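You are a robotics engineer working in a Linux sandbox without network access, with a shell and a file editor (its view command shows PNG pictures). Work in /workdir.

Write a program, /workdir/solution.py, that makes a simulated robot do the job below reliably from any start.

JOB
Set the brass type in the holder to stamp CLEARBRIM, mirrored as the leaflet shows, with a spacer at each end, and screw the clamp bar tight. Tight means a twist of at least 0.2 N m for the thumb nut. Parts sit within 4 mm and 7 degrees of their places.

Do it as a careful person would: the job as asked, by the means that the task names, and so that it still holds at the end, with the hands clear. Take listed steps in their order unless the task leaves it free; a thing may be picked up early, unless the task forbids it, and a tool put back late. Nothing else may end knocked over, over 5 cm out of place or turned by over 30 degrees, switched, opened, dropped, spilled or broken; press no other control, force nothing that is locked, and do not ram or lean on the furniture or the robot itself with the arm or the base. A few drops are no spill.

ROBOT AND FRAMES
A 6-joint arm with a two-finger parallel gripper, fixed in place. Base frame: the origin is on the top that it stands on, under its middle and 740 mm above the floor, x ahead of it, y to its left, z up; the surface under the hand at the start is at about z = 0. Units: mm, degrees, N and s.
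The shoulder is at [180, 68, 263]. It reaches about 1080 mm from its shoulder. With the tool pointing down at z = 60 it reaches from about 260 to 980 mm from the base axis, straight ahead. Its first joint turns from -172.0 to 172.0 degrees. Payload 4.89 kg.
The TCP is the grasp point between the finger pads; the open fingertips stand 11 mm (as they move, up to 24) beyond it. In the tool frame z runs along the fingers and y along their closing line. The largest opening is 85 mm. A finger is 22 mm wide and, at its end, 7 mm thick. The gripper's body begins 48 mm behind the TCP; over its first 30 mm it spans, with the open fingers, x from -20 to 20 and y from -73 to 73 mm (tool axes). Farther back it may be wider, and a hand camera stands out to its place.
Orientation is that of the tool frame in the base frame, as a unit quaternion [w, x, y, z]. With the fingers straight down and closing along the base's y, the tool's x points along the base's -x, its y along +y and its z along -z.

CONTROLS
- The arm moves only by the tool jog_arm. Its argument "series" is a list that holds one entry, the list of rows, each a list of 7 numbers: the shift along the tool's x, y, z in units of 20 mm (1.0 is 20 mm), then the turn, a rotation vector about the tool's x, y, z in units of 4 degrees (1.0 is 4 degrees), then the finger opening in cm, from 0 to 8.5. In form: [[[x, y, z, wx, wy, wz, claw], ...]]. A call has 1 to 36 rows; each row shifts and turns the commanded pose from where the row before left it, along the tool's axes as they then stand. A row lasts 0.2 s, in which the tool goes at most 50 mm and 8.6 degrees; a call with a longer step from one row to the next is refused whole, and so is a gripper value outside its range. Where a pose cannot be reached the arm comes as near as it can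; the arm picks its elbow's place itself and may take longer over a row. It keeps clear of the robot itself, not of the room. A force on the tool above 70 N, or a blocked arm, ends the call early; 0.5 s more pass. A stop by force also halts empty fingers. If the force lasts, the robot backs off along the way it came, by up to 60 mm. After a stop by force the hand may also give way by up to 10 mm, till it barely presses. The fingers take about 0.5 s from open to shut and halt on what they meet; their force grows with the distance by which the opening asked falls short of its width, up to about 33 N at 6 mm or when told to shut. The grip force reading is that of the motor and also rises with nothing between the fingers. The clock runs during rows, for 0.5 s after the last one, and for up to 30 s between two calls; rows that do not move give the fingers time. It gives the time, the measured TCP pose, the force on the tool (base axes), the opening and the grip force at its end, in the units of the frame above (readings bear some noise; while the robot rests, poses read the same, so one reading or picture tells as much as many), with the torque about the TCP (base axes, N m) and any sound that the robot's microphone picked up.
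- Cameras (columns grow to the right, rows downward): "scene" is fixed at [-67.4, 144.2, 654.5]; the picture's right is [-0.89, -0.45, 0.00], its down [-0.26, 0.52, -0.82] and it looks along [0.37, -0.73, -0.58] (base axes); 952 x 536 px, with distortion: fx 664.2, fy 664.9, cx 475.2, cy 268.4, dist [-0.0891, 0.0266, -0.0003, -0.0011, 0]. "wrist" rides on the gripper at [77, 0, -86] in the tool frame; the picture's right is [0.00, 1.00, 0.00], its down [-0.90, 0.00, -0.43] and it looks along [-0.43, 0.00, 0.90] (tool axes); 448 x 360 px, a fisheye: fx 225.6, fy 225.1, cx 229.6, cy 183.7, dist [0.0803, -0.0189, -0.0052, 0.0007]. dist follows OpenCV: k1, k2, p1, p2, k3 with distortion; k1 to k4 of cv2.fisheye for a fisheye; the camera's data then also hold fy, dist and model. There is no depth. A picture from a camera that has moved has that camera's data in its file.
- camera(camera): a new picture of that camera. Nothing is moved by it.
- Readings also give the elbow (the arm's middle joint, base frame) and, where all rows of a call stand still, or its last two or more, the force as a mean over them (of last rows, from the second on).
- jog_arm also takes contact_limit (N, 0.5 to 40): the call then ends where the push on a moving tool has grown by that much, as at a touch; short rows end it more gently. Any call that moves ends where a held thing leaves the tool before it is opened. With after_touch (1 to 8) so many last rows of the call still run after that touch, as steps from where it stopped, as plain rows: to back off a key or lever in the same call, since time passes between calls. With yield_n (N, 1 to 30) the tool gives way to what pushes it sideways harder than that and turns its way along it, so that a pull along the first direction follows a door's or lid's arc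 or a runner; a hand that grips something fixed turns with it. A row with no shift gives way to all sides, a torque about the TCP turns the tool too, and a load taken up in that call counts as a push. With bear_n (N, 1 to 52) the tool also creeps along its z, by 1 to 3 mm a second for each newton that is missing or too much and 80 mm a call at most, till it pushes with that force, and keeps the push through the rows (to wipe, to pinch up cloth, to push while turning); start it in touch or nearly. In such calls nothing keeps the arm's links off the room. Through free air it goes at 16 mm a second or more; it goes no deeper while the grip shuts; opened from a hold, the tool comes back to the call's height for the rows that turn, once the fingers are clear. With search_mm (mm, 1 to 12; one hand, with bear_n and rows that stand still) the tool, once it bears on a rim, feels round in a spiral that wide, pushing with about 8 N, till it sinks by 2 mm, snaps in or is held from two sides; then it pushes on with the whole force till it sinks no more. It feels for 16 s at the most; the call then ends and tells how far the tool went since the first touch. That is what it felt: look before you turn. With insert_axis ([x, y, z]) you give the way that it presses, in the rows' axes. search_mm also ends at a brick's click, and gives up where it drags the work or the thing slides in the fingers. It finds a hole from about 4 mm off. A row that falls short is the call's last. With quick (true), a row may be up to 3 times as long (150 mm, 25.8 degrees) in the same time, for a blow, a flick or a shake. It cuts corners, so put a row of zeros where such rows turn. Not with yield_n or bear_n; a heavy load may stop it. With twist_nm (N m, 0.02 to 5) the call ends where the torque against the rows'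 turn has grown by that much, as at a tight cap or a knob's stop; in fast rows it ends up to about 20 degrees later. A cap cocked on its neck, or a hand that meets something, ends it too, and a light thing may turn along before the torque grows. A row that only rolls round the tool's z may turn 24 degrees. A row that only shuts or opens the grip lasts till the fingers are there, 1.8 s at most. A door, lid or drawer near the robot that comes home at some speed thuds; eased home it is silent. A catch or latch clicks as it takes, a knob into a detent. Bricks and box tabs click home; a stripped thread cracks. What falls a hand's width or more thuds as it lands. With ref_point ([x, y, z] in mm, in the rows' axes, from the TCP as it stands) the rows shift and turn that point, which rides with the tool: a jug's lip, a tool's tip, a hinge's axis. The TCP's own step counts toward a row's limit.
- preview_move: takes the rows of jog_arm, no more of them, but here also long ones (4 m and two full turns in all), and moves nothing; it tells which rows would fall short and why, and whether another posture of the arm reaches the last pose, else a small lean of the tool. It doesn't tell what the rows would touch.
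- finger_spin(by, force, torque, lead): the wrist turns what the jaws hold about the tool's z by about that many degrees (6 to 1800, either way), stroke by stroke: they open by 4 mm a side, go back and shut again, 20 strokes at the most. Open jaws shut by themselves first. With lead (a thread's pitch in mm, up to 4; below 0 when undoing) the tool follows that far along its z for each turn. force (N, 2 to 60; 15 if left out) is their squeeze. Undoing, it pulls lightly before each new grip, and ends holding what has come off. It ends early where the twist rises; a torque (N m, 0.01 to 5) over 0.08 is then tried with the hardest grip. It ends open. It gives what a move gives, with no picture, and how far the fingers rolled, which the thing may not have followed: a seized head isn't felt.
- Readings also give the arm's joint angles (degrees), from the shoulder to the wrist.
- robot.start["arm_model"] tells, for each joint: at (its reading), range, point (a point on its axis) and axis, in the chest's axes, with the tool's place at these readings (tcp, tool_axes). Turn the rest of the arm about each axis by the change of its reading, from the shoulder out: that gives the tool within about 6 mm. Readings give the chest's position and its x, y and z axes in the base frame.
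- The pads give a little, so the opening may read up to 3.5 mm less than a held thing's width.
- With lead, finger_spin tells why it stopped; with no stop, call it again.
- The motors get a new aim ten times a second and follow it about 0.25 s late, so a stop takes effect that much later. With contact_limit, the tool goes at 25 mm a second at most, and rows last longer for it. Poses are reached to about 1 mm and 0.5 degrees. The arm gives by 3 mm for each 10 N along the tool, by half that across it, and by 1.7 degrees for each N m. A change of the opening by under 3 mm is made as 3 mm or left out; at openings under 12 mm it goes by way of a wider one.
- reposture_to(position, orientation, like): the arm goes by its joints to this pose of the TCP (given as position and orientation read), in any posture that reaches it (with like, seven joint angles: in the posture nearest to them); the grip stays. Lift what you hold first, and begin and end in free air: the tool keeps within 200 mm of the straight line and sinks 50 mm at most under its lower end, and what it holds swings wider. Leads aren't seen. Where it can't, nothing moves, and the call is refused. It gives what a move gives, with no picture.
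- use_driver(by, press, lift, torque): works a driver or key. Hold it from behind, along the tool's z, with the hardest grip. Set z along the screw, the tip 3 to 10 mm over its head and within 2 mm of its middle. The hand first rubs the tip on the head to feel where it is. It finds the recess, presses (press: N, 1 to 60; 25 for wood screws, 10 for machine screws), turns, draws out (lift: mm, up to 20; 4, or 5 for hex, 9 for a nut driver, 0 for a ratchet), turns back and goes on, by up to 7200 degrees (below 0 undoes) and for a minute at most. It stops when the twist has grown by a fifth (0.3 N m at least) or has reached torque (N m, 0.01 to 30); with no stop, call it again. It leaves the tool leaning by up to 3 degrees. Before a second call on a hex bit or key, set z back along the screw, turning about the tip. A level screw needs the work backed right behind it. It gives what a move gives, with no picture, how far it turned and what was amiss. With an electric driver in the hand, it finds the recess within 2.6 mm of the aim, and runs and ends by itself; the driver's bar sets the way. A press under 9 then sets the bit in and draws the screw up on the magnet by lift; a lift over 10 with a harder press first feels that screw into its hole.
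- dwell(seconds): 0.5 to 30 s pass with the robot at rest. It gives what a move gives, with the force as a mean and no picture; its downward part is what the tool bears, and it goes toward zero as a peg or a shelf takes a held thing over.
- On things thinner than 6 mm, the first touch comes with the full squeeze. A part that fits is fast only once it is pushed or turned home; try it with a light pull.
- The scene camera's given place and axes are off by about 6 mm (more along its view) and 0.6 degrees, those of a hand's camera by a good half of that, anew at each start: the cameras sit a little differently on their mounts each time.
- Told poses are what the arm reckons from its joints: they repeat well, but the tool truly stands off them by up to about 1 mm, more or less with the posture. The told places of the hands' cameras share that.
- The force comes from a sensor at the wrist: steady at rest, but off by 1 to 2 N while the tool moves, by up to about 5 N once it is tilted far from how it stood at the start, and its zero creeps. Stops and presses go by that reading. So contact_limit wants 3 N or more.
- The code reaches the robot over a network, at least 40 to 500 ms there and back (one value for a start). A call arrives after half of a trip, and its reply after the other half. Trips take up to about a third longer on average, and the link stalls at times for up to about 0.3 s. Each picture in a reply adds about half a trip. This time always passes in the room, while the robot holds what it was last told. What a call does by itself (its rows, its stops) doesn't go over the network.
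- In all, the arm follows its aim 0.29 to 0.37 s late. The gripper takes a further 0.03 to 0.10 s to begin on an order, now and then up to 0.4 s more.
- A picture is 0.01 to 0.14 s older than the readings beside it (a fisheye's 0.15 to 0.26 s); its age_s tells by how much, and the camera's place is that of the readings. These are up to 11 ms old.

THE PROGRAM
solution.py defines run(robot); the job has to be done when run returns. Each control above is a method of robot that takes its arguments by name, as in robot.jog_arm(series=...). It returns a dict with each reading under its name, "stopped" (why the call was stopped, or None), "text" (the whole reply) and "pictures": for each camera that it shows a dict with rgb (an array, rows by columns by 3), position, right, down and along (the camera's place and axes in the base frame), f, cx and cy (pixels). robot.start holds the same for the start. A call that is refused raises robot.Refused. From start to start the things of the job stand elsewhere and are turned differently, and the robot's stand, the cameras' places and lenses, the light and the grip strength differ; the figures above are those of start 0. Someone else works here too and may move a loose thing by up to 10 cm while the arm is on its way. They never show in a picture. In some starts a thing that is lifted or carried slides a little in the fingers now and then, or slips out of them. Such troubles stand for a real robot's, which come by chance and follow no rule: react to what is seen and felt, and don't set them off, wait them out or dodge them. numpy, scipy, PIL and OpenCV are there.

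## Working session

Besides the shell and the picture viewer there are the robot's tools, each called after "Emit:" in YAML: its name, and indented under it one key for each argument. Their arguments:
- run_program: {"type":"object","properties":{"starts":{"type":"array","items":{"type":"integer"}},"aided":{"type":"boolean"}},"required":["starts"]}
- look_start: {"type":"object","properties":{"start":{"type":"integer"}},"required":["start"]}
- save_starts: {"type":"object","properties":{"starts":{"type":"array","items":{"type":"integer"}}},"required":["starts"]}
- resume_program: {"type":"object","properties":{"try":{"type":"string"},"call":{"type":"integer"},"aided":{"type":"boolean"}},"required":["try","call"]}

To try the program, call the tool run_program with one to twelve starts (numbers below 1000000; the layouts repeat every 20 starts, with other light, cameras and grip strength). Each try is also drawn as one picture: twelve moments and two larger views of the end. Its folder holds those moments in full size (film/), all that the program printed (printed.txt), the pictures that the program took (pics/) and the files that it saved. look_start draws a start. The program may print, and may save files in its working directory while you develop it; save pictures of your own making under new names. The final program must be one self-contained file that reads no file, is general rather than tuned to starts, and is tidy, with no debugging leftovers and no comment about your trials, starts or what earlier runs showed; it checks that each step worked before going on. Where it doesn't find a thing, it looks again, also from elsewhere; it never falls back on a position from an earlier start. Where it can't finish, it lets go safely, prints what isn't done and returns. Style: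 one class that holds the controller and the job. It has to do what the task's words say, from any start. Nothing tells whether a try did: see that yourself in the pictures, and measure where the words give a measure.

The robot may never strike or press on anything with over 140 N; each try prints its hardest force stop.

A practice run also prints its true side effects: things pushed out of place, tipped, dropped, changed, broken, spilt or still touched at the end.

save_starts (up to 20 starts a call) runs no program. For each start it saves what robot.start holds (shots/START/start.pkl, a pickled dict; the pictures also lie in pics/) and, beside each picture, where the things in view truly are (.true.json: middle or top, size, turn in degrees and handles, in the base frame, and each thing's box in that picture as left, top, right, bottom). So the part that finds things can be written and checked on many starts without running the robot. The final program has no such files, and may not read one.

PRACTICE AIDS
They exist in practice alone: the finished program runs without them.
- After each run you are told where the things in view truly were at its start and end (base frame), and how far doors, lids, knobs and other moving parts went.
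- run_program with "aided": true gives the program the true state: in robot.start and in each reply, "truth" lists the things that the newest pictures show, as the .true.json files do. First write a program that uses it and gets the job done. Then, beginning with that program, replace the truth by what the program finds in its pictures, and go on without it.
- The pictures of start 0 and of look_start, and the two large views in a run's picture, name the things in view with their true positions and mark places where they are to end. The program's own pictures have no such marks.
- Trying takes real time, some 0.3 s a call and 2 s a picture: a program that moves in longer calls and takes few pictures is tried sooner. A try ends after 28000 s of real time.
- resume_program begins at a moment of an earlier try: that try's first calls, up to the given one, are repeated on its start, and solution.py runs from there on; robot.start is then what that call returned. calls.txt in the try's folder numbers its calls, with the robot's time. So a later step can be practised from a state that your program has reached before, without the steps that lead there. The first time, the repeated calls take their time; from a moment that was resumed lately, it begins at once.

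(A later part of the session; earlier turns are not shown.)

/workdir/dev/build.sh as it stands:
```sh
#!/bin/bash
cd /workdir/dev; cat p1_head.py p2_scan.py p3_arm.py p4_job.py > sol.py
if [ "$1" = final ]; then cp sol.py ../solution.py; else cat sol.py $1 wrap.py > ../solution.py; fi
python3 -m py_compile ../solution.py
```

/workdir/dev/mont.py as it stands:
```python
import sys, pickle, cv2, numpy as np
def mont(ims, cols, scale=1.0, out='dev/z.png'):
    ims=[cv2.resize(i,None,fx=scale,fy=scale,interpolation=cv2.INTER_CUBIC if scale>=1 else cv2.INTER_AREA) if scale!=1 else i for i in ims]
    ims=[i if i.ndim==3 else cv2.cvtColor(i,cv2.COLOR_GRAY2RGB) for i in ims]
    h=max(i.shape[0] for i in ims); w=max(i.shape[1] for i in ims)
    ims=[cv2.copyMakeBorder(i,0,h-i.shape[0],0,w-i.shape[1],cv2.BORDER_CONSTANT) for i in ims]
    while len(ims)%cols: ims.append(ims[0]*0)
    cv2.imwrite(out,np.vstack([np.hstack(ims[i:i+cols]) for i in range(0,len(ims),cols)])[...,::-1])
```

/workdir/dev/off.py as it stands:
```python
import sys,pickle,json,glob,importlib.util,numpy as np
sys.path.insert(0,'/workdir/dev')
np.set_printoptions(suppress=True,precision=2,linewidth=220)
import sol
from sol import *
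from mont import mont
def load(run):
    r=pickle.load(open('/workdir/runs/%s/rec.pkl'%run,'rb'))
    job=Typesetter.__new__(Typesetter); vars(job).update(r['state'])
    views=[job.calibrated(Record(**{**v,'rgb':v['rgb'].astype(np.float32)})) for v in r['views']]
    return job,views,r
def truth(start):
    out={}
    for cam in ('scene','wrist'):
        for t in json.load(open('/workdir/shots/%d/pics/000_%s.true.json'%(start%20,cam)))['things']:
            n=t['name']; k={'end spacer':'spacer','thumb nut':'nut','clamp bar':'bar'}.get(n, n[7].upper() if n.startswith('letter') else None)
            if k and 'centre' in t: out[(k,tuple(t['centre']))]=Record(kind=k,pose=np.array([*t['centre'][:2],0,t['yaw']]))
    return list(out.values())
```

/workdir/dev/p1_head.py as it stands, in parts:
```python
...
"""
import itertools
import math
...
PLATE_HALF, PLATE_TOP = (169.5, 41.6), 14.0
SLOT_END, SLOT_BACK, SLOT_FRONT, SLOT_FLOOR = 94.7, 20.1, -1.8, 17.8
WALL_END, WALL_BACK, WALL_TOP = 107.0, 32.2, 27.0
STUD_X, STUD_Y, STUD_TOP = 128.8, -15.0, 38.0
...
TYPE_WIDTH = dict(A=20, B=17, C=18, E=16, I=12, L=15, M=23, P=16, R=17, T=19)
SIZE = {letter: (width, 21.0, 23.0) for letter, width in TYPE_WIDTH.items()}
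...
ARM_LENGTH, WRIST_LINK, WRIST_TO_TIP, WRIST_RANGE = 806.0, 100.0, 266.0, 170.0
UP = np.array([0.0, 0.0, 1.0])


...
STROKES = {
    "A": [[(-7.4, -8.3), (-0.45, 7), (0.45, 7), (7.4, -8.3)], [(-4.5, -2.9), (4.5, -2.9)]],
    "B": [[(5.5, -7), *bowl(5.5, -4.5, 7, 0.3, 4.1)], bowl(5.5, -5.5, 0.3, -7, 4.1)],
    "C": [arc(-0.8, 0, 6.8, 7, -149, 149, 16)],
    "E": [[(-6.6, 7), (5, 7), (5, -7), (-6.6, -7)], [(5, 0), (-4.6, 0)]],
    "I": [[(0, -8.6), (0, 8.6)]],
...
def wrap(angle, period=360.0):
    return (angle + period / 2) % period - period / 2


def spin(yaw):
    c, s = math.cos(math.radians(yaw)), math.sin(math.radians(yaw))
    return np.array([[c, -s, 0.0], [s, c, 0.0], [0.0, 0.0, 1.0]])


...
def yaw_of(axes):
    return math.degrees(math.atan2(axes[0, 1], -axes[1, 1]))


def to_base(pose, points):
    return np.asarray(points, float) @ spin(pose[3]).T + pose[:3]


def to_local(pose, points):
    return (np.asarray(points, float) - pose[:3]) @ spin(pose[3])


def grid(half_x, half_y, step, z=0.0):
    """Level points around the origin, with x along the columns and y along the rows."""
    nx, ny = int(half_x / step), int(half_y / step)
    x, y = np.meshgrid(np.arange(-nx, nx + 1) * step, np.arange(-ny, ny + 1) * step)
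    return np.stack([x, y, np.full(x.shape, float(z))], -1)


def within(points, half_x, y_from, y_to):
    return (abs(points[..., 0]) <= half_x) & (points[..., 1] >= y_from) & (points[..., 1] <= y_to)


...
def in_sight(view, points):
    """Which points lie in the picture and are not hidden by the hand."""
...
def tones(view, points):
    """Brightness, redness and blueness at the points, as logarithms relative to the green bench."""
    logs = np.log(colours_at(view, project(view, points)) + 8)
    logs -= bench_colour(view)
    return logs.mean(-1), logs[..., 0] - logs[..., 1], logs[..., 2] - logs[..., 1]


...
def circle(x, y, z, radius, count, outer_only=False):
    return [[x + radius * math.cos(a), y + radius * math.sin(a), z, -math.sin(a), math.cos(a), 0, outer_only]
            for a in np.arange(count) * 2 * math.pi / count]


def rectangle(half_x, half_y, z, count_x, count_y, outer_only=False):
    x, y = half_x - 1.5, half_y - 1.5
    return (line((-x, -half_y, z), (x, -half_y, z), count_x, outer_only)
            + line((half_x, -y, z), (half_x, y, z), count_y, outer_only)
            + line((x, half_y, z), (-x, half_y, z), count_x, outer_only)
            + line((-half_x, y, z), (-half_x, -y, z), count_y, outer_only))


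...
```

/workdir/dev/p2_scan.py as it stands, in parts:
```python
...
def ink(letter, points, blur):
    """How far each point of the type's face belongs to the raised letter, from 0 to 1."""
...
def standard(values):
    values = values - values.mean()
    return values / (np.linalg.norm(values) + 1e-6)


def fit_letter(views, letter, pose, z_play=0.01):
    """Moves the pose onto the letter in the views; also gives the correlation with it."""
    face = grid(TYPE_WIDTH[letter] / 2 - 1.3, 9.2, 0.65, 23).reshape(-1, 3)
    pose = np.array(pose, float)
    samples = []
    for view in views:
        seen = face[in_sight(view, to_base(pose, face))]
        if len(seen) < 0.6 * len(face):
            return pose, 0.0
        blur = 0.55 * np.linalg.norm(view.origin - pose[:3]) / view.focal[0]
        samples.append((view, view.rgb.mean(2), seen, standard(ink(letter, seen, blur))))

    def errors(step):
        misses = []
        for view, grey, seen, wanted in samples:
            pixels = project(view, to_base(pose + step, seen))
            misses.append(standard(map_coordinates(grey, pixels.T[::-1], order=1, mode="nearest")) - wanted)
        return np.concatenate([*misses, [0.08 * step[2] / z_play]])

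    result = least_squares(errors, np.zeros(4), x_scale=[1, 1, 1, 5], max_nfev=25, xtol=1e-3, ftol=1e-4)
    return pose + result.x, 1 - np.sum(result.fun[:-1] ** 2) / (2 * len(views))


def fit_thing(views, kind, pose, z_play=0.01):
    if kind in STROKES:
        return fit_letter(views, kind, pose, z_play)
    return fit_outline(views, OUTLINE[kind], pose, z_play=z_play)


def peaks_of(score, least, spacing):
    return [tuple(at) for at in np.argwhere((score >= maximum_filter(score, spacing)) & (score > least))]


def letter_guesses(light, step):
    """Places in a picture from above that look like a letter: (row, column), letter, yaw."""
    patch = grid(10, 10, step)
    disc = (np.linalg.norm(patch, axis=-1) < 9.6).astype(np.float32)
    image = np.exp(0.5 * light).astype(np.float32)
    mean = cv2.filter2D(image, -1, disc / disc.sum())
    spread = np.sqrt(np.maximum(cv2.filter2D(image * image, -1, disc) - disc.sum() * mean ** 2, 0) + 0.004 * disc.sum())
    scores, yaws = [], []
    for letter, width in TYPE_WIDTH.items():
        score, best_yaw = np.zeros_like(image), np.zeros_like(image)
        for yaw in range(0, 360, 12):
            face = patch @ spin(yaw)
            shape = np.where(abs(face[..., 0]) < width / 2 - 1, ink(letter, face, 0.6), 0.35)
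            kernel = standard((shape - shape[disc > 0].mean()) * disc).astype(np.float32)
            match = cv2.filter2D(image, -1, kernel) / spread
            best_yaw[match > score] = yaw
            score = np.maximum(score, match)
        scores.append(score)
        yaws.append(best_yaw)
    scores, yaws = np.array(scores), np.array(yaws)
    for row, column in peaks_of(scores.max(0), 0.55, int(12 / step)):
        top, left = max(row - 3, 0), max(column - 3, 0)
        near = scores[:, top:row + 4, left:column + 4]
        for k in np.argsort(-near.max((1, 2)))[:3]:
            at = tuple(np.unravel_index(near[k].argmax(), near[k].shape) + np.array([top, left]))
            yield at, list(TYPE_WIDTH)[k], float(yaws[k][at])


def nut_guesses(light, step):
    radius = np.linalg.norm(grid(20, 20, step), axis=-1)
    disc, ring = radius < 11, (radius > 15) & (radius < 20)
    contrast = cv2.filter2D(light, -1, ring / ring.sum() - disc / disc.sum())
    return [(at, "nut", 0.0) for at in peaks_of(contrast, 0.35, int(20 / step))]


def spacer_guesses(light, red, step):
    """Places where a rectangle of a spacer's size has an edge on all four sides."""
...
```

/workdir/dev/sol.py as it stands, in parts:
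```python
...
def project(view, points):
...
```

View /workdir/dev/z.png

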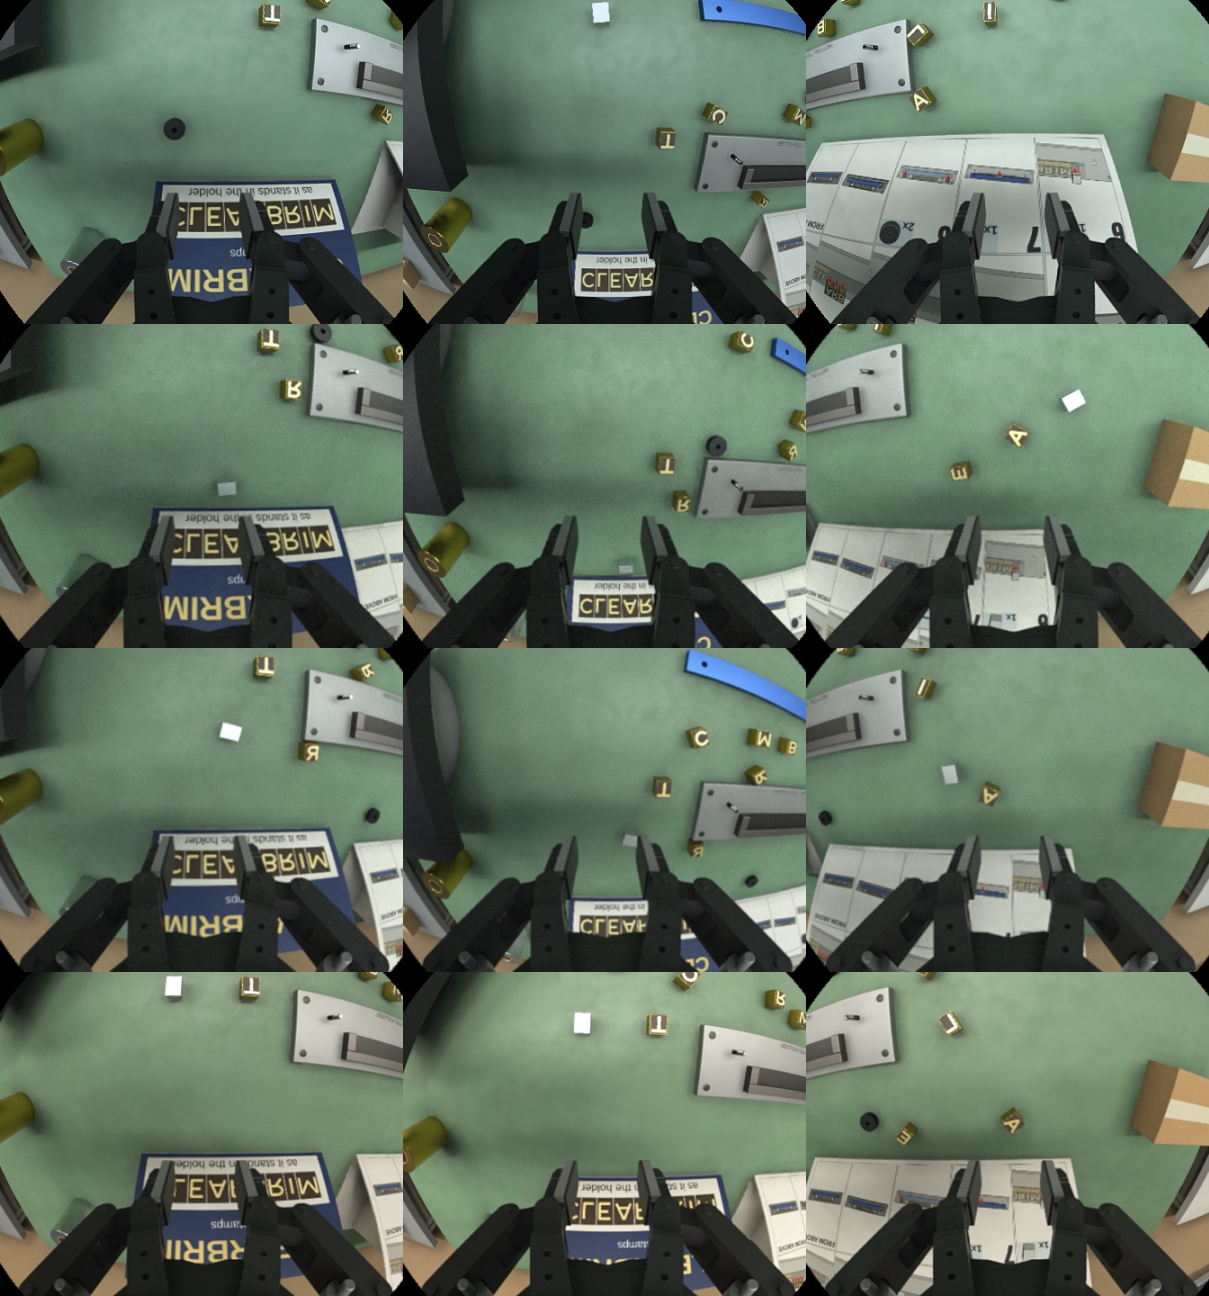

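View /workdir/shots/16/pics/000_scene.png

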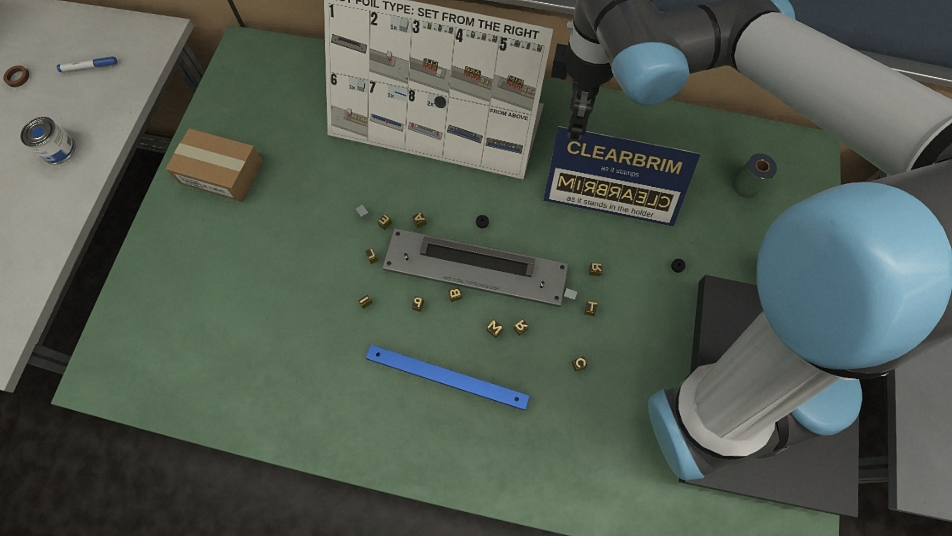

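```bash
cd /workdir/dev; python3 - <<'E'
s=open('p2_scan.py').read()
s=s.replace("samples.append((view, view.rgb.mean(2), seen,","samples.append((view, view.rgb.mean(2, dtype=float), seen,")
i=s.index("def peaks_of"); 
s=s[:i]+'''def peaks_of(score, least, spacing):
    return [tuple(at) for at in np.argwhere((score >= maximum_filter(score, spacing)) & (score > least))]


def disc_mean(image, radius):
    disc = np.linalg.norm(grid(radius, radius, SCAN_STEP), axis=-1) <= radius
    return cv2.filter2D(image, -1, disc / disc.sum())


@functools.cache
def letter_kernel(letter, yaw):
    face = grid(10, 10, SCAN_STEP) @ spin(yaw)
    disc = np.linalg.norm(face, axis=-1) <= 10
    shape = np.where(abs(face[..., 0]) < TYPE_WIDTH[letter] / 2 - 1, ink(letter, face, 0.6), 0.35)
    return standard((shape - shape[disc].mean()) * disc).astype(np.float32)


def letter_guesses(light, red, blue):
    """Places in a picture from above that look like a brass letter: (row, column), letter, yaw."""
    image, letters = np.exp(0.5 * light), list(TYPE_WIDTH)
    spread = np.sqrt(np.maximum(disc_mean(image ** 2, 10) - disc_mean(image, 10) ** 2, 0) + 0.004)
    gain = (disc_mean(red - blue, 12) > 0.08) * (disc_mean(red, 8) > 0.15) / spread * SCAN_STEP / math.sqrt(100 * math.pi)
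    scores, yaws = np.zeros((2, len(letters), *image.shape))
    for (k, letter), yaw in itertools.product(enumerate(letters), range(0, 360, 12)):
        match = cv2.filter2D(image, -1, letter_kernel(letter, yaw)) * gain
        yaws[k][match > scores[k]] = yaw
        scores[k] = np.maximum(scores[k], match)
    for row, column in peaks_of(scores.max(0), 0.55, 9):
        top, left = max(row - 3, 0), max(column - 3, 0)
        near = scores[:, top:row + 4, left:column + 4]
        for k in np.argsort(-near.max((1, 2)))[:4]:
            at = tuple(np.unravel_index(near[k].argmax(), near[k].shape) + np.array([top, left]))
            yield at, letters[k], yaws[k][at]


def nut_guesses(light, red, blue):
    darkness = 2.3 * disc_mean(light, 20) - 1.3 * disc_mean(light, 15) - disc_mean(light, 11)
    return [(at, "nut", 0.0) for at in peaks_of(darkness * (disc_mean(np.minimum(red, blue), 9) > 0.1), 0.12, 17)]


def spacer_guesses(light, red, blue):
    """Places where a plain grey rectangle of a spacer's size has an edge on all four sides."""
    slopes = [np.gradient(cv2.GaussianBlur(image, None, 0.7)) for image in (light, 2 * red)]
    patch = grid(14, 14, SCAN_STEP)
    score, best_yaw = np.zeros_like(light), np.zeros_like(light)
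    for yaw in range(0, 180, 10):
        local, sides = patch @ spin(yaw), []
        for axis, half in enumerate((8.0, 10.5)):
            dx, dy, _ = spin(yaw)[:, axis]
            slope = np.minimum(np.hypot(*(dx * by_column + dy * by_row for by_row, by_column in slopes)), 0.15)
            for side in (-half, half):
                kernel = np.exp(-(local[..., axis] - side) ** 2) * (abs(local[..., 1 - axis]) < 17 - half)
                sides.append(cv2.filter2D(slope, -1, kernel / kernel.sum()))
        match = np.min(sides, 0) + np.mean(sides, 0)
        best_yaw[match > score] = yaw
        score = np.maximum(score, match)
    plain = disc_mean(light ** 2, 5) - disc_mean(light, 5) ** 2 < 0.01
    score *= plain & (disc_mean(np.minimum(red, blue), 5) > 0.1) & (disc_mean(light, 5) > -0.3)
    return [(at, "spacer", best_yaw[at]) for at in peaks_of(score, 0.1, 7)]


def supports(holder, place):
    """The heights at which a part may stand at this place."""
    local = to_local(holder, place)
    heights = [] if within(local, PLATE_HALF[0] + 3, -PLATE_HALF[1] - 3, PLATE_HALF[1] + 3) else [0.0]
    if within(local, SLOT_END, SLOT_FRONT, SLOT_BACK):
        heights += [SLOT_FLOOR]
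    elif within(local, PLATE_HALF[0], -PLATE_HALF[1], PLATE_HALF[1]):
        heights += [PLATE_TOP]
    if within(local, 150, STUD_Y - 13, WALL_BACK):
        heights += [WALL_TOP]
    return heights


def looks_like(view, kind, pose, score):
    """Whether a fit is good and lies on something of that kind's colour."""
    width, depth, height = SIZE[kind]
    if kind in STROKES:
        _, red, blue = tones(view, to_base(pose, np.array(rectangle(width / 2, depth / 2, 21, 10, 10))[:, :3]))
        return score > 0.84 and np.mean(red - blue) > 0.15
    if kind == "bar":
        return score > 0.5
    light, red, blue = tones(view, to_base(pose, np.array(circle(0, 0, height, 8 if kind == "nut" else 5.5, 24))[:, :3]))
    grey = red.mean() > 0.1 and blue.mean() > 0.1 and light.std() < 0.12
    return grey and (score > 0.4 and light.mean() < 0.1 if kind == "nut" else score > 0.75 and light.mean() > -0.2)


def scan(view, holder):
    """The upright small parts that a wrist picture shows."""
    height = view.origin[2] - 22
    frame = np.array([*view.origin[:2], 22, yaw_of(view.tool)])
    points = to_base(frame, grid(0.62 * height, height, SCAN_STEP) - [0.2 * height, 0, 0])
    inner = cv2.erode(in_sight(view, points).astype(np.uint8), np.ones((11, 11)), borderValue=0) > 0
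    shades, found, things = tones(view, points), [], []
    for at, kind, yaw in [*letter_guesses(*shades), *nut_guesses(*shades), *spacer_guesses(*shades)]:
        for foot in (0.0, PLATE_TOP, SLOT_FLOOR, WALL_TOP):
            top = view.origin + (points[at] - view.origin) * (view.origin[2] - holder[2] - foot - SIZE[kind][2]) / height
            if inner[at] and foot in supports(holder, top) and to_local(holder, top)[1] < 200:
                pose, score = fit_thing([view], kind, [*top[:2], holder[2] + foot, frame[3] + yaw])
                if looks_like(view, kind, pose, score):
                    rank = score + (kind in STROKES) - 0.001 * foot * (foot != SLOT_FLOOR)
                    found.append((rank, points[at], Record(kind=kind, pose=pose, score=score)))
    found.sort(key=lambda entry: -entry[0])
    while found:
        _, place, thing = found[0]
        things.append(thing)
        found = [entry for entry in found if math.dist(entry[1], place) > 11]
    return things
'''
open('p2_scan.py','w').write(s)
s=open('p1_head.py').read()
s=s.replace("import itertools","import functools\nimport itertools").replace("UP = np.array([0.0, 0.0, 1.0])","UP = np.array([0.0, 0.0, 1.0])\nSCAN_STEP = 1.2")
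open('p1_head.py','w').write(s)
E
./build.sh
cat > t5.py <<'E'
from off import *
import time
rows=[]
for run in sys.argv[1:]:
    job,views,r=load(run); tr=truth(int(run.split('start')[1])); got=set(); T=0
    for i,v in enumerate(views[2:],2):
        t0=time.process_time(); things=scan(v,job.holder); T+=time.process_time()-t0
        for t in things:
            near=min(tr,key=lambda u:np.linalg.norm(u.pose[:2]-t.pose[:2])); d=np.linalg.norm(near.pose[:2]-t.pose[:2])
            per={'nut':1e-6,'spacer':180,'I':180}.get(t.kind,360)
            ok=near.kind==t.kind and d<4 and abs(wrap(near.pose[3]-t.pose[3],per))<5 and t.pose[2]<5
            if ok: got.add(id(near)); rows.append((t.kind,t.score,d,wrap(near.pose[3]-t.pose[3],per)))
            elif not(t.kind in 'PT' and d>30): print('  bad',i,t.kind,'%.2f'%t.score,to_local(job.holder,t.pose[:3]),near.kind,'%.1f %.1f'%(d,wrap(near.pose[3]-t.pose[3],per)))
    print(run,'%.1f s'%T,'missed',[(u.kind,to_local(job.holder,u.pose[:3])[:2]) for u in tr if id(u) not in got and u.kind!='bar'])
for k in ('L','nut','spacer'):
    a=np.array([r[1:] for r in rows if (r[0]==k if k!='L' else len(r[0])==1)]); print(k,len(a),np.percentile(a,[0,5,50,95,100],axis=0).T.round(2).tolist())
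E
python3 t5.py 009_start0 010_start6 010_start14 010_start15 > a.txt & python3 t5.py 010_start4 010_start23 010_start8 > b.txt; wait; cat a.txt b.txt
```

```text
  bad 2 L 0.93 [-128.08   70.8    -0.  ] A 24.1 1.6
  bad 2 L 0.88 [200.35 -41.38  -0.  ] C 46.0 14.7
  bad 2 L 0.87 [-178.9    -2.37   -0.  ] E 23.5 -173.7
  bad 2 L 0.87 [-125.74   83.92   -0.  ] A 21.8 -68.1
  bad 2 L 0.86 [208.75 -24.65   0.  ] spacer 50.1 -25.3
  bad 3 L 0.85 [  0.07 -71.25   0.  ] M 30.6 109.7
  bad 7 L 0.90 [200.77 -40.1   -0.  ] C 47.2 21.4
  bad 7 L 0.89 [-126.55   71.81   -0.  ] A 24.8 4.2
  bad 7 L 0.89 [-12.45 -92.88  -0.  ] B 16.1 -2.4
  bad 7 L 0.88 [-171.92  -87.7    -0.  ] L 25.2 18.3
  bad 7 L 0.87 [-111.63  -69.51    0.  ] I 13.7 177.2
  bad 7 L 0.86 [-102.52  -76.89    0.  ] I 17.3 -9.9
  bad 7 L 0.84 [-185.33   -2.53   -0.  ] E 17.9 -106.0
  bad 7 L 0.84 [ 65.54 -95.36  -0.  ] R 15.9 91.0
  bad 7 L 0.84 [208.6  -23.06   0.  ] spacer 48.6 -33.5
  bad 8 L 0.91 [-128.18   74.6    -0.  ] A 22.0 2.3
  bad 8 L 0.87 [-130.98   85.98   -0.  ] A 16.5 -177.3
  bad 8 L 0.86 [199.23 -37.8   -0.  ] C 47.6 20.8
  bad 9 I 0.87 [283.63 198.28  -0.  ] nut 123.0 -74.8
  bad 10 L 0.90 [ 96.18 -99.74  -0.  ] R 22.0 -81.1
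  bad 10 L 0.90 [ 101.12 -112.31   -0.  ] R 25.9 4.3
  bad 12 L 0.91 [ 22.26 -95.03  -0.  ] M 24.8 88.8
  bad 12 L 0.90 [ -15.66 -124.45   -0.  ] B 21.2 88.7
  bad 13 L 0.91 [-176.17    2.96   -0.  ] E 24.6 100.9
  bad 13 L 0.90 [200.   -49.53  -0.  ] C 40.8 7.6
  bad 13 L 0.88 [-178.51   -9.82   -0.  ] E 27.7 -172.5
  bad 13 L 0.88 [197.79 -35.81  -0.  ] C 48.1 101.5
  bad 13 L 0.84 [151.15 -78.78  -0.  ] C 16.2 -86.5
  bad 14 L 0.92 [-103.88 -100.83   -0.  ] P 17.3 178.4
  bad 14 L 0.91 [ -48.47 -117.78   -0.  ] B 28.3 178.2
  bad 14 L 0.89 [-103.  -114.1   -0. ] P 24.1 88.3
  bad 15 L 0.88 [-128.96  -87.93   -0.  ] I 12.0 4.1
  bad 15 L 0.88 [-112.14 -103.23    0.  ] I 23.6 108.1
  bad 15 L 0.86 [-134.31  -75.43   -0.  ] I 15.9 -83.0
009_start0 33.9 s missed []
  bad 2 L 0.90 [-191.29  -41.89    0.  ] I 28.6 37.7
  bad 2 L 0.90 [210.42 -39.97  -0.  ] C 57.4 146.7
  bad 2 L 0.89 [181.63 -78.79  -0.  ] C 19.0 80.7
  bad 2 L 0.87 [208.49 -24.44   0.  ] C 71.8 66.3
  bad 2 L 0.87 [176.17 -91.56  -0.  ] C 16.5 -179.1
  bad 6 L 0.87 [-220.07    5.11   -0.  ] L 17.5 -86.4
  bad 6 L 0.86 [-201.66  -37.57    0.  ] I 23.4 14.4
  bad 7 L 0.90 [173.72 -76.26  -0.  ] C 26.1 0.6
  bad 7 L 0.89 [210.79 -39.69  -0.  ] C 57.7 148.0
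  bad 7 L 0.89 [177.47 -90.59  -0.  ] C 15.4 179.7
  bad 7 L 0.86 [208.39 -24.17   0.  ] C 72.1 60.6
  bad 7 L 0.85 [ -25.08 -102.6    -0.  ] B 20.4 79.1
  bad 8 L 0.92 [-152.13  117.07   -0.  ] E 22.0 177.5
  bad 8 L 0.89 [200.04 -38.09  -0.  ] C 56.9 -111.1
  bad 8 L 0.84 [-218.09    1.43    0.  ] L 20.4 -84.2
  bad 8 nut 0.48 [-108.71  113.38    0.  ] nut 4.5 -0.0
  bad 9 L 0.88 [249.25 191.97  -0.  ] spacer 235.6 -97.6
  bad 11 L 0.84 [ 84.95 -98.64  -0.  ] R 18.6 62.3
  bad 12 L 0.92 [   8.35 -101.29    0.  ] M 23.5 -89.7
  bad 13 L 0.91 [200.61 -51.74  -0.  ] C 43.5 -128.7
  bad 13 L 0.89 [-191.27  -53.74   -0.  ] I 25.1 78.3
  bad 13 L 0.88 [208.04 -33.37  -0.  ] C 63.0 35.1
  bad 13 L 0.88 [-206.91  -66.31    0.  ] I 14.0 -120.1
  bad 13 L 0.87 [-209.09   -4.1    -0.  ] L 30.7 -170.0
  bad 13 nut 0.43 [-130.99 -112.67    0.  ] nut 4.0 0.0
  bad 15 L 0.90 [-107.75 -102.89   -0.  ] P 21.9 84.5
  bad 15 L 0.88 [-109.26  -89.96   -0.  ] P 23.2 179.7
  bad 16 L 0.86 [-183.32  122.78   -0.  ] E 20.0 -98.6
  bad 16 L 0.85 [-298.92  105.76   -0.  ] A 16.5 -176.7
010_start6 40.4 s missed [('R', array([ 268.05, -110.77])), ('nut', array([-112.85,  115.18])), ('nut', array([-135.  , -113.19]))]
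  bad 2 L 0.93 [104.61  52.55  -0.  ] C 14.5 179.8
  bad 2 L 0.90 [153.06 -59.01  -0.  ] R 14.9 0.5
  bad 2 L 0.89 [199.5  -41.17  -0.  ] T 26.0 95.0
  bad 2 L 0.88 [-187.37   96.14   -0.  ] A 32.3 -170.9
  bad 2 L 0.87 [-153.6   -17.79   14.  ] L 33.0 44.0
  bad 2 L 0.85 [196.95 -28.35  -0.  ] T 29.1 176.2
  bad 2 L 0.85 [143.75 -41.08  14.  ] R 29.6 -113.7
  bad 5 L 0.84 [ 18.06 -35.24  14.  ] B 48.7 119.0
  bad 6 L 0.93 [-223.42  -54.31   -0.  ] E 17.8 4.8
  bad 7 L 0.90 [199.91 -40.24  -0.  ] T 25.4 98.3
  bad 7 L 0.87 [ 30.51 -81.14  -0.  ] M 18.8 -88.2
  bad 7 L 0.86 [154.36 -58.81  -0.  ] R 13.6 1.5
  bad 7 L 0.86 [-154.34  -15.94   14.  ] L 31.9 45.9
  bad 7 L 0.86 [145.08 -39.89  14.  ] R 29.2 -112.4
  bad 8 L 0.87 [199.43 -37.05  -0.  ] T 25.6 103.8
  bad 8 L 0.87 [-154.     -9.92   14.  ] L 32.1 42.4
  bad 8 L 0.87 [-154.     -9.93   14.  ] L 32.1 42.4
  bad 9 I 0.86 [283.06 199.63  -0.  ] C 217.6 -52.5
  bad 10 L 0.87 [183.23 -68.35  -0.  ] R 18.4 4.5
  bad 11 L 0.89 [280.41 -88.58  -0.  ] R 19.6 -95.5
  bad 12 L 0.92 [  25.71 -121.86   -0.  ] M 22.5 92.5
  bad 13 L 0.92 [-154.59  -30.04   14.  ] L 36.4 43.0
  bad 13 L 0.90 [200.54 -48.08  -0.  ] T 27.2 85.2
  bad 15 L 0.91 [-108.16 -103.41    0.  ] P 22.4 85.8
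  bad 15 L 0.89 [-101.37  -87.78   -0.  ] P 16.4 -90.1
  bad 15 L 0.86 [-203.17  -18.54   -0.  ] L 18.5 173.5
010_start14 41.4 s missed []
  bad 2 L 0.93 [209.96 -40.31  -0.  ] T 15.8 6.1
  bad 2 L 0.90 [175.56   6.13  -0.  ] R 23.4 85.1
  bad 2 L 0.89 [208.17 -24.35  -0.  ] T 20.3 -80.1
  bad 2 L 0.89 [-186.75  -83.03    0.  ] L 17.2 84.5
  bad 2 L 0.86 [-184.44  -65.63   -0.  ] L 24.8 -87.9
  bad 4 L 0.84 [211.26 -38.23  -0.  ] T 14.1 2.4
  bad 7 L 0.91 [-187.56  -82.4    -0.  ] L 16.4 86.0
  bad 7 L 0.90 [180.76  22.89  -0.  ] R 17.9 -83.5
  bad 7 L 0.88 [-194.98  -71.45    0.  ] L 13.1 176.8
  bad 7 L 0.88 [208.24 -24.46  -0.  ] T 20.2 -84.1
  bad 7 L 0.86 [210.72 -39.49   0.  ] T 14.9 -1.4
  bad 8 L 0.90 [183.1   11.36  -0.  ] R 14.5 3.3
  bad 8 L 0.88 [180.62  27.98  -0.  ] R 20.7 -84.6
  bad 8 L 0.88 [198.49 -36.9   -0.  ] T 26.6 106.4
  bad 9 I 0.85 [282.79 198.66  -0.  ] spacer 67.9 3.4
  bad 10 L 0.89 [200.96  -3.82  -0.  ] R 19.6 80.5
  bad 11 L 0.89 [ 156.79 -189.75   -0.  ] C 15.7 -88.4
  bad 12 L 0.92 [ -17.79 -131.92   -0.  ] B 19.2 89.6
  bad 12 L 0.91 [  13.37 -125.95   -0.  ] M 20.3 178.9
  bad 13 L 0.91 [200.86 -49.23  -0.  ] T 27.8 85.5
  bad 13 L 0.88 [-130.96  -67.94   -0.  ] I 13.5 -178.0
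  bad 13 L 0.88 [-182.13  -72.92    0.  ] L 23.2 -71.8
  bad 13 L 0.87 [177.19  -3.34  -0.  ] R 27.3 75.8
  bad 13 L 0.86 [ 120.71 -174.27   -0.  ] C 24.5 -92.8
  bad 13 L 0.84 [-176.91  -85.24    0.  ] L 27.3 10.1
  bad 15 L 0.89 [-306.71   60.42    0.  ] A 13.1 54.8
  bad 15 L 0.87 [-102.51  -87.95   -0.  ] P 17.5 -94.5
  bad 15 L 0.86 [-100.21 -100.55    0.  ] P 14.2 -1.9
010_start15 27.1 s missed [('nut', array([160.11, -58.63]))]
L 136 [[0.92, 0.95, 0.98, 0.99, 0.99], [0.11, 0.29, 0.84, 1.97, 2.75], [-2.77, -1.08, -0.07, 0.94, 2.23]]
nut 8 [[0.41, 0.42, 0.84, 0.99, 1.0], [0.47, 0.5, 1.04, 3.35, 3.67], [-0.0, -0.0, 0.0, 0.0, 0.0]]
spacer 19 [[0.83, 0.88, 1.0, 1.0, 1.0], [0.14, 0.19, 0.85, 1.98, 2.15], [-1.04, -0.85, -0.18, 1.14, 1.3]]
  bad 2 L 0.92 [209.93 -39.97  -0.  ] C 62.7 23.4
  bad 2 L 0.87 [142.45  55.67   0.  ] R 20.2 -3.0
  bad 2 L 0.87 [-187.85  -23.92   -0.  ] I 14.1 -125.9
  bad 2 L 0.85 [207.8  -24.81  -0.  ] C 76.4 -59.9
  bad 2 L 0.84 [177.72 -81.76  -0.  ] C 18.8 -52.8
  bad 4 L 0.87 [211.09 -39.66  -0.  ] C 63.4 23.2
  bad 7 L 0.91 [210.8  -39.25  -0.  ] C 63.7 25.3
  bad 7 L 0.86 [-188.32  -22.93   -0.  ] I 13.2 -132.1
  bad 7 L 0.85 [180.53 -81.34  -0.  ] C 18.0 -48.5
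  bad 8 L 0.89 [209.27 -37.76  -0.  ] C 64.5 27.2
  bad 9 L 0.86 [112.7  -53.06   0.  ] R 22.3 0.9
  bad 9 L 0.84 [129.88 -37.35  14.  ] R 43.9 -145.7
  bad 10 L 0.88 [120.97 -98.87  -0.  ] M 24.6 -96.2
  bad 10 L 0.86 [106.46 -71.55  -0.  ] R 21.2 -7.6
  bad 10 L 0.86 [ 99.76 -50.68  -0.  ] R 11.2 86.8
  bad 13 L 0.92 [-189.83  -27.55   -0.  ] I 15.2 -93.3
  bad 13 L 0.90 [-177.31  -16.42   -0.  ] I 22.0 80.0
  bad 13 L 0.90 [198.34 -36.07   0.  ] C 63.2 -163.9
  bad 13 L 0.89 [-180.32  -81.86   -0.  ] L 15.0 -111.4
  bad 13 L 0.87 [-193.19  -11.01   -0.  ] I 7.6 -7.1
  bad 13 L 0.85 [ 174.69 -105.13   -0.  ] C 13.9 5.2
  bad 13 L 0.85 [208.78 -29.94  -0.  ] C 71.8 -92.3
  bad 13 nut 0.43 [81.31  3.49 17.8 ] R 61.6 0.0
  bad 15 L 0.85 [-100.31 -101.38   -0.  ] L 95.7 162.9
010_start4 33.7 s missed []
  bad 2 M 0.98 [ 14.96 -70.44  -0.  ] M 6.8 -0.1
  bad 2 R 0.98 [131.47 -57.11   0.  ] R 7.7 -0.3
  bad 2 B 0.97 [ 72.36 -74.9    0.  ] B 7.1 -0.3
  bad 2 E 0.95 [-161.36   75.68   -0.  ] E 6.9 0.7
  bad 2 L 0.92 [-142.07   62.08    0.  ] E 28.1 3.3
  bad 2 L 0.91 [-135.2   110.81   -0.  ] I 24.1 98.4
  bad 2 L 0.90 [-202.17  -14.91   -0.  ] L 21.0 -106.2
  bad 2 L 0.90 [-139.98   99.02   -0.  ] E 27.0 23.3
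  bad 2 L 0.90 [200.24 -41.64  -0.  ] T 27.7 94.7
  bad 2 L 0.89 [-154.12  105.42    0.  ] I 18.2 -84.6
  bad 2 L 0.88 [-192.96  -13.52   -0.  ] L 27.1 -178.3
  bad 2 L 0.86 [-151.14   78.27    0.  ] E 11.1 177.0
  bad 2 spacer 1.00 [180.46  96.04   0.  ] spacer 7.3 0.5
  bad 3 L 0.98 [-215.86   -5.2    -0.  ] L 6.4 0.4
  bad 3 L 0.85 [-12.07 -72.31   0.  ] M 28.3 120.7
  bad 4 R 0.98 [130.94 -56.96   0.  ] R 7.5 -0.5
  bad 4 M 0.98 [ 14.21 -70.33   0.  ] M 6.7 -0.2
  bad 4 T 0.97 [226.28 -35.89  -0.  ] T 7.2 0.1
  bad 5 T 0.97 [225.45 -24.49  -0.  ] T 4.4 0.7
  bad 6 L 0.99 [-216.49    6.43   -0.  ] L 5.3 0.3
  bad 7 R 0.98 [131.53 -45.41   0.  ] R 4.1 -0.1
  bad 7 M 0.98 [ 15.31 -58.96  -0.  ] M 4.7 0.3
  bad 7 P 0.98 [-87.37 -84.6   -0.  ] P 4.6 0.1
  bad 7 R 0.98 [  29.31 -104.49    0.  ] R 4.5 -0.8
  bad 7 C 0.97 [147.32 -96.46  -0.  ] C 4.0 -1.5
  bad 7 B 0.97 [ 72.57 -63.17   0.  ] B 4.8 -0.0
  bad 7 E 0.95 [-160.92   87.29   -0.  ] E 4.8 0.5
  bad 7 L 0.89 [-201.61   -2.57   -0.  ] L 14.6 -110.0
  bad 7 L 0.86 [207.8  -13.94  -0.  ] T 22.7 -84.2
  bad 7 L 0.85 [133.89 -77.01  -0.  ] C 26.5 -95.6
  bad 7 L 0.85 [-150.86   90.08    0.  ] E 12.9 175.5
  bad 8 E 0.96 [-161.46   76.06   -0.  ] E 6.5 0.7
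  bad 8 I 0.93 [-155.29  116.73   -0.  ] I 6.8 0.4
  bad 8 L 0.92 [-140.69  102.84    0.  ] I 25.6 -177.8
  bad 8 L 0.91 [-142.25   66.26   -0.  ] E 25.1 3.9
  bad 8 L 0.90 [-208.13  101.67   -0.  ] A 35.7 -91.0
  bad 8 L 0.87 [199.02 -38.17  -0.  ] T 27.4 104.2
  bad 8 L 0.87 [-201.64  -12.82   -0.  ] L 19.9 -121.7
  bad 8 L 0.87 [-153.46  106.64    0.  ] I 17.1 -86.8
  bad 8 spacer 1.00 [180.29  96.27   0.  ] spacer 7.0 0.3
  bad 9 T 0.97 [224.18 -35.9   -0.  ] T 7.0 0.1
  bad 9 L 0.86 [247.06 190.99  -0.  ] spacer 110.3 117.8
  bad 9 spacer 1.00 [180.17  96.48   0.  ] spacer 6.8 -0.1
  bad 10 T 0.98 [223.81 -36.02  -0.  ] T 7.2 -0.1
  bad 10 R 0.98 [129.34 -57.15  -0.  ] R 7.8 -0.1
  bad 10 L 0.88 [ 89.33 -75.95   0.  ] B 19.6 91.6
  bad 10 L 0.86 [ 90.45 -59.21  -0.  ] B 20.9 -85.7
  bad 10 spacer 1.00 [179.83  95.98   0.  ] spacer 7.3 0.5
  bad 11 T 0.98 [223.77 -36.03  -0.  ] T 7.2 0.1
  bad 11 R 0.97 [129.35 -56.96  -0.  ] R 7.6 0.0
  bad 11 L 0.88 [ 89.42 -75.78  -0.  ] B 19.6 90.6
  bad 11 L 0.86 [ 91.28 -59.14  -0.  ] B 21.7 -81.7
  bad 11 spacer 1.00 [179.65  96.18   0.  ] spacer 7.2 0.5
  bad 12 R 0.97 [  29.9  -115.52    0.  ] R 6.6 -0.2
  bad 12 L 0.93 [ 10.58 -95.3   -0.  ] R 22.9 -27.2
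  bad 12 L 0.92 [  20.73 -132.07    0.  ] R 24.6 -2.8
  bad 12 L 0.92 [ 134.17 -128.65    0.  ] C 30.8 86.2
  bad 12 L 0.89 [ 24.68 -91.29  -0.  ] R 18.2 -98.4
  bad 13 M 0.98 [ 15.35 -70.46  -0.  ] M 6.8 0.1
  bad 13 R 0.98 [131.88 -56.81   0.  ] R 7.4 -0.6
  bad 13 C 0.98 [ 147.71 -108.01   -0.  ] C 7.8 0.1
  bad 13 P 0.98 [-87.12 -96.19  -0.  ] P 7.0 0.2
  bad 13 R 0.98 [  29.34 -115.95   -0.  ] R 7.0 -0.9
  bad 13 B 0.97 [ 72.69 -74.74   0.  ] B 7.0 -0.5
  bad 13 L 0.91 [201.18 -50.04  -0.  ] T 31.7 86.3
  bad 13 L 0.90 [-191.82  -21.65   -0.  ] L 33.1 -176.4
  bad 13 L 0.89 [-189.81   -8.8     0.  ] L 27.8 93.0
  bad 13 L 0.89 [ 126.46 -106.65   -0.  ] C 20.9 177.9
  bad 13 L 0.84 [118.98 -66.04  -0.  ] R 20.4 -90.1
  bad 14 nut 0.80 [-232.3  -152.58   -0.  ] nut 7.5 -0.0
  bad 15 P 0.98 [-85.53 -96.08   0.  ] P 7.0 0.1
  bad 15 L 0.98 [-214.86   -5.4    -0.  ] L 6.6 0.8
  bad 15 L 0.87 [-218.52  -22.69   -0.  ] L 24.1 -161.1
  bad 15 L 0.87 [ -99.85 -102.05   -0.  ] P 18.2 2.7
  bad 15 L 0.86 [-101.57  -88.89   -0.  ] P 14.6 -93.8
  bad 15 spacer 1.00 [-333.    -83.26    0.  ] spacer 6.7 0.0
  bad 15 nut 0.86 [-232.3  -151.75   -0.  ] nut 6.6 -0.0
  bad 16 L 0.98 [-216.     -5.29   -0.  ] L 6.5 0.6
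  bad 16 A 0.98 [-236.28  116.81   -0.  ] A 6.7 -0.0
  bad 16 E 0.97 [-161.44   75.89    0.  ] E 6.7 0.7
  bad 16 I 0.97 [-155.32  116.81   -0.  ] I 6.8 0.5
  bad 16 L 0.86 [-247.64  103.59   -0.  ] A 22.9 3.4
  bad 16 L 0.86 [-168.86  100.08   -0.  ] E 19.1 55.5
  bad 16 L 0.85 [-235.46  100.79   -0.  ] A 22.7 -85.0
010_start23 35.0 s missed [('spacer', array([-334.44,  -76.68])), ('C', array([ 146.41, -100.36])), ('L', array([-215.71,    1.19])), ('E', array([-161.32,   82.55])), ('A', array([-236.31,  123.51])), ('R', array([  29.03, -108.93])), ('B', array([ 71.43, -67.89])), ('I', array([-155.7 ,  123.57])), ('M', array([ 14.86, -63.69])), ('spacer', array([180.19, 103.31])), ('nut', array([ 275.85, -151.88])), ('nut', array([-233.28, -145.19])), ('T', array([224.84, -28.88])), ('P', array([-86.95, -89.22]))]
  bad 2 R 0.98 [47.7  61.53  0.  ] R 4.8 -0.5
  bad 2 B 0.95 [-40.52 -65.    -0.  ] B 4.3 -1.7
  bad 2 C 0.94 [165.86 -69.05  -0.  ] C 4.3 1.0
  bad 2 A 0.94 [-184.22   53.4    -0.  ] A 4.7 -1.2
  bad 2 L 0.90 [200.24 -41.49  -0.  ] C 47.2 -14.5
  bad 2 L 0.87 [ 31.84 -75.51  -0.  ] M 9.4 46.8
  bad 2 L 0.86 [197.94 -27.33  -0.  ] C 56.3 67.9
  bad 2 L 0.84 [149.53 -67.    -0.  ] C 17.0 -88.6
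  bad 2 L 0.86 [-154.75  -21.8    14.  ] L 32.0 -57.7
  bad 2 L 0.84 [-157.6    34.03   14.  ] A 29.9 -103.7
  bad 3 L 0.98 [-186.88  -20.19   -0.  ] L 4.1 0.1
  bad 3 B 0.93 [-40.05 -64.78  -0.  ] B 4.5 -0.7
  bad 3 L 0.86 [-250.97  -42.22   -0.  ] I 13.8 -98.2
  bad 6 L 0.99 [-187.02  -28.71    0.  ] L 4.5 -0.0
  bad 7 L 0.97 [-187.07  -28.55   -0.  ] L 4.3 1.1
  bad 7 M 0.97 [ 27.92 -88.54  -0.  ] M 4.3 0.2
  bad 7 R 0.96 [ -12.52 -119.65   -0.  ] R 4.4 -0.6
  bad 7 L 0.90 [-164.02 -104.22   -0.  ] E 17.9 -174.4
  bad 7 L 0.90 [151.4 -63.2  -0. ] C 17.2 173.4
  bad 7 L 0.84 [-145.4   -24.27   27.  ] L 41.2 -56.1
  bad 8 R 0.98 [47.63 61.3  -0.  ] R 4.6 -0.4
  bad 8 A 0.94 [-183.89   53.11   -0.  ] A 4.4 -1.6
  bad 8 L 0.86 [-154.46  -15.71   14.  ] L 33.3 -56.8
  bad 8 nut 0.55 [ -3.64 160.82  -0.  ] R 115.9 -0.0
  bad 9 nut 0.77 [329.51  93.29  -0.  ] nut 4.6 -0.0
  bad 10 C 0.97 [164.74 -68.7   -0.  ] C 4.6 -1.4
  bad 10 L 0.88 [181.89 -78.79  -0.  ] C 17.4 -85.6
  bad 10 spacer 1.00 [ 300.26 -173.84    0.  ] spacer 4.5 -0.3
  bad 11 spacer 1.00 [ 301.15 -173.92   -0.  ] spacer 4.4 -1.1
  bad 12 R 0.97 [ -12.34 -111.05   -0.  ] R 4.2 -0.0
  bad 12 M 0.96 [ 28.15 -80.05   0.  ] M 4.2 -0.6
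  bad 12 L 0.92 [ -14.15 -131.4    -0.  ] R 16.2 87.0
  bad 12 L 0.91 [  16.79 -100.33   -0.  ] M 19.8 85.8
  bad 13 B 0.96 [-40.6  -64.74   0.  ] B 4.6 -0.1
  bad 13 C 0.96 [165.69 -68.84  -0.  ] C 4.5 1.1
  bad 13 E 0.96 [-182.84 -103.38    0.  ] E 4.0 -0.3
  bad 13 L 0.88 [-155.09  -37.33   14.  ] L 34.1 -55.1
  bad 15 I 0.97 [-264.71  -35.86   -0.  ] I 4.4 1.1
  bad 15 L 0.91 [-108.09 -104.32   -0.  ] E 73.6 -138.6
  bad 15 L 0.87 [-102.05  -88.51   -0.  ] B 65.3 92.9
  bad 16 A 0.96 [-183.12   53.18   -0.  ] A 4.4 0.3
  bad 16 I 0.95 [-264.47  -35.55   -0.  ] I 4.7 0.3
010_start8 35.2 s missed [('I', array([-264.62,  -40.23])), ('spacer', array([ 300.36, -178.29])), ('nut', array([329.39,  88.7 ]))]
L 49 [[0.93, 0.95, 0.97, 0.99, 0.99], [0.12, 0.27, 1.05, 3.91, 4.0], [-1.78, -1.22, -0.01, 0.77, 2.1]]
nut 5 [[0.75, 0.75, 0.8, 0.9, 0.91], [0.45, 0.58, 1.3, 3.2, 3.63], [-0.0, -0.0, -0.0, 0.0, 0.0]]
spacer 6 [[1.0, 1.0, 1.0, 1.0, 1.0], [0.49, 0.5, 0.88, 3.03, 3.5], [0.11, 0.11, 0.31, 1.1, 1.14]]
```

```bash
cd /workdir/dev; cat > t8.py <<'E'
from off import *
ims=[]
for run in ('010_start6','010_start15','010_start4','010_start14','009_start0'):
    job,views,r=load(run)
    for t in truth(int(run.split('start')[1])):
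        if t.kind!='nut': continue
        for v in views[2:]:
            p=t.pose[:3]+[0,0,13]
            if in_sight(v,p[None])[0] and np.linalg.norm(v.origin-p)<270:
                u=project(v,p); c=cv2.getRectSubPix(v.rgb,(56,56),tuple(u)); ims.append(np.clip(255*(c/255)**0.6,0,255).astype(np.uint8))
print(len(ims)); mont(ims[:24],8,3,'z.png')
E
python3 t8.py
```

```text
15
```

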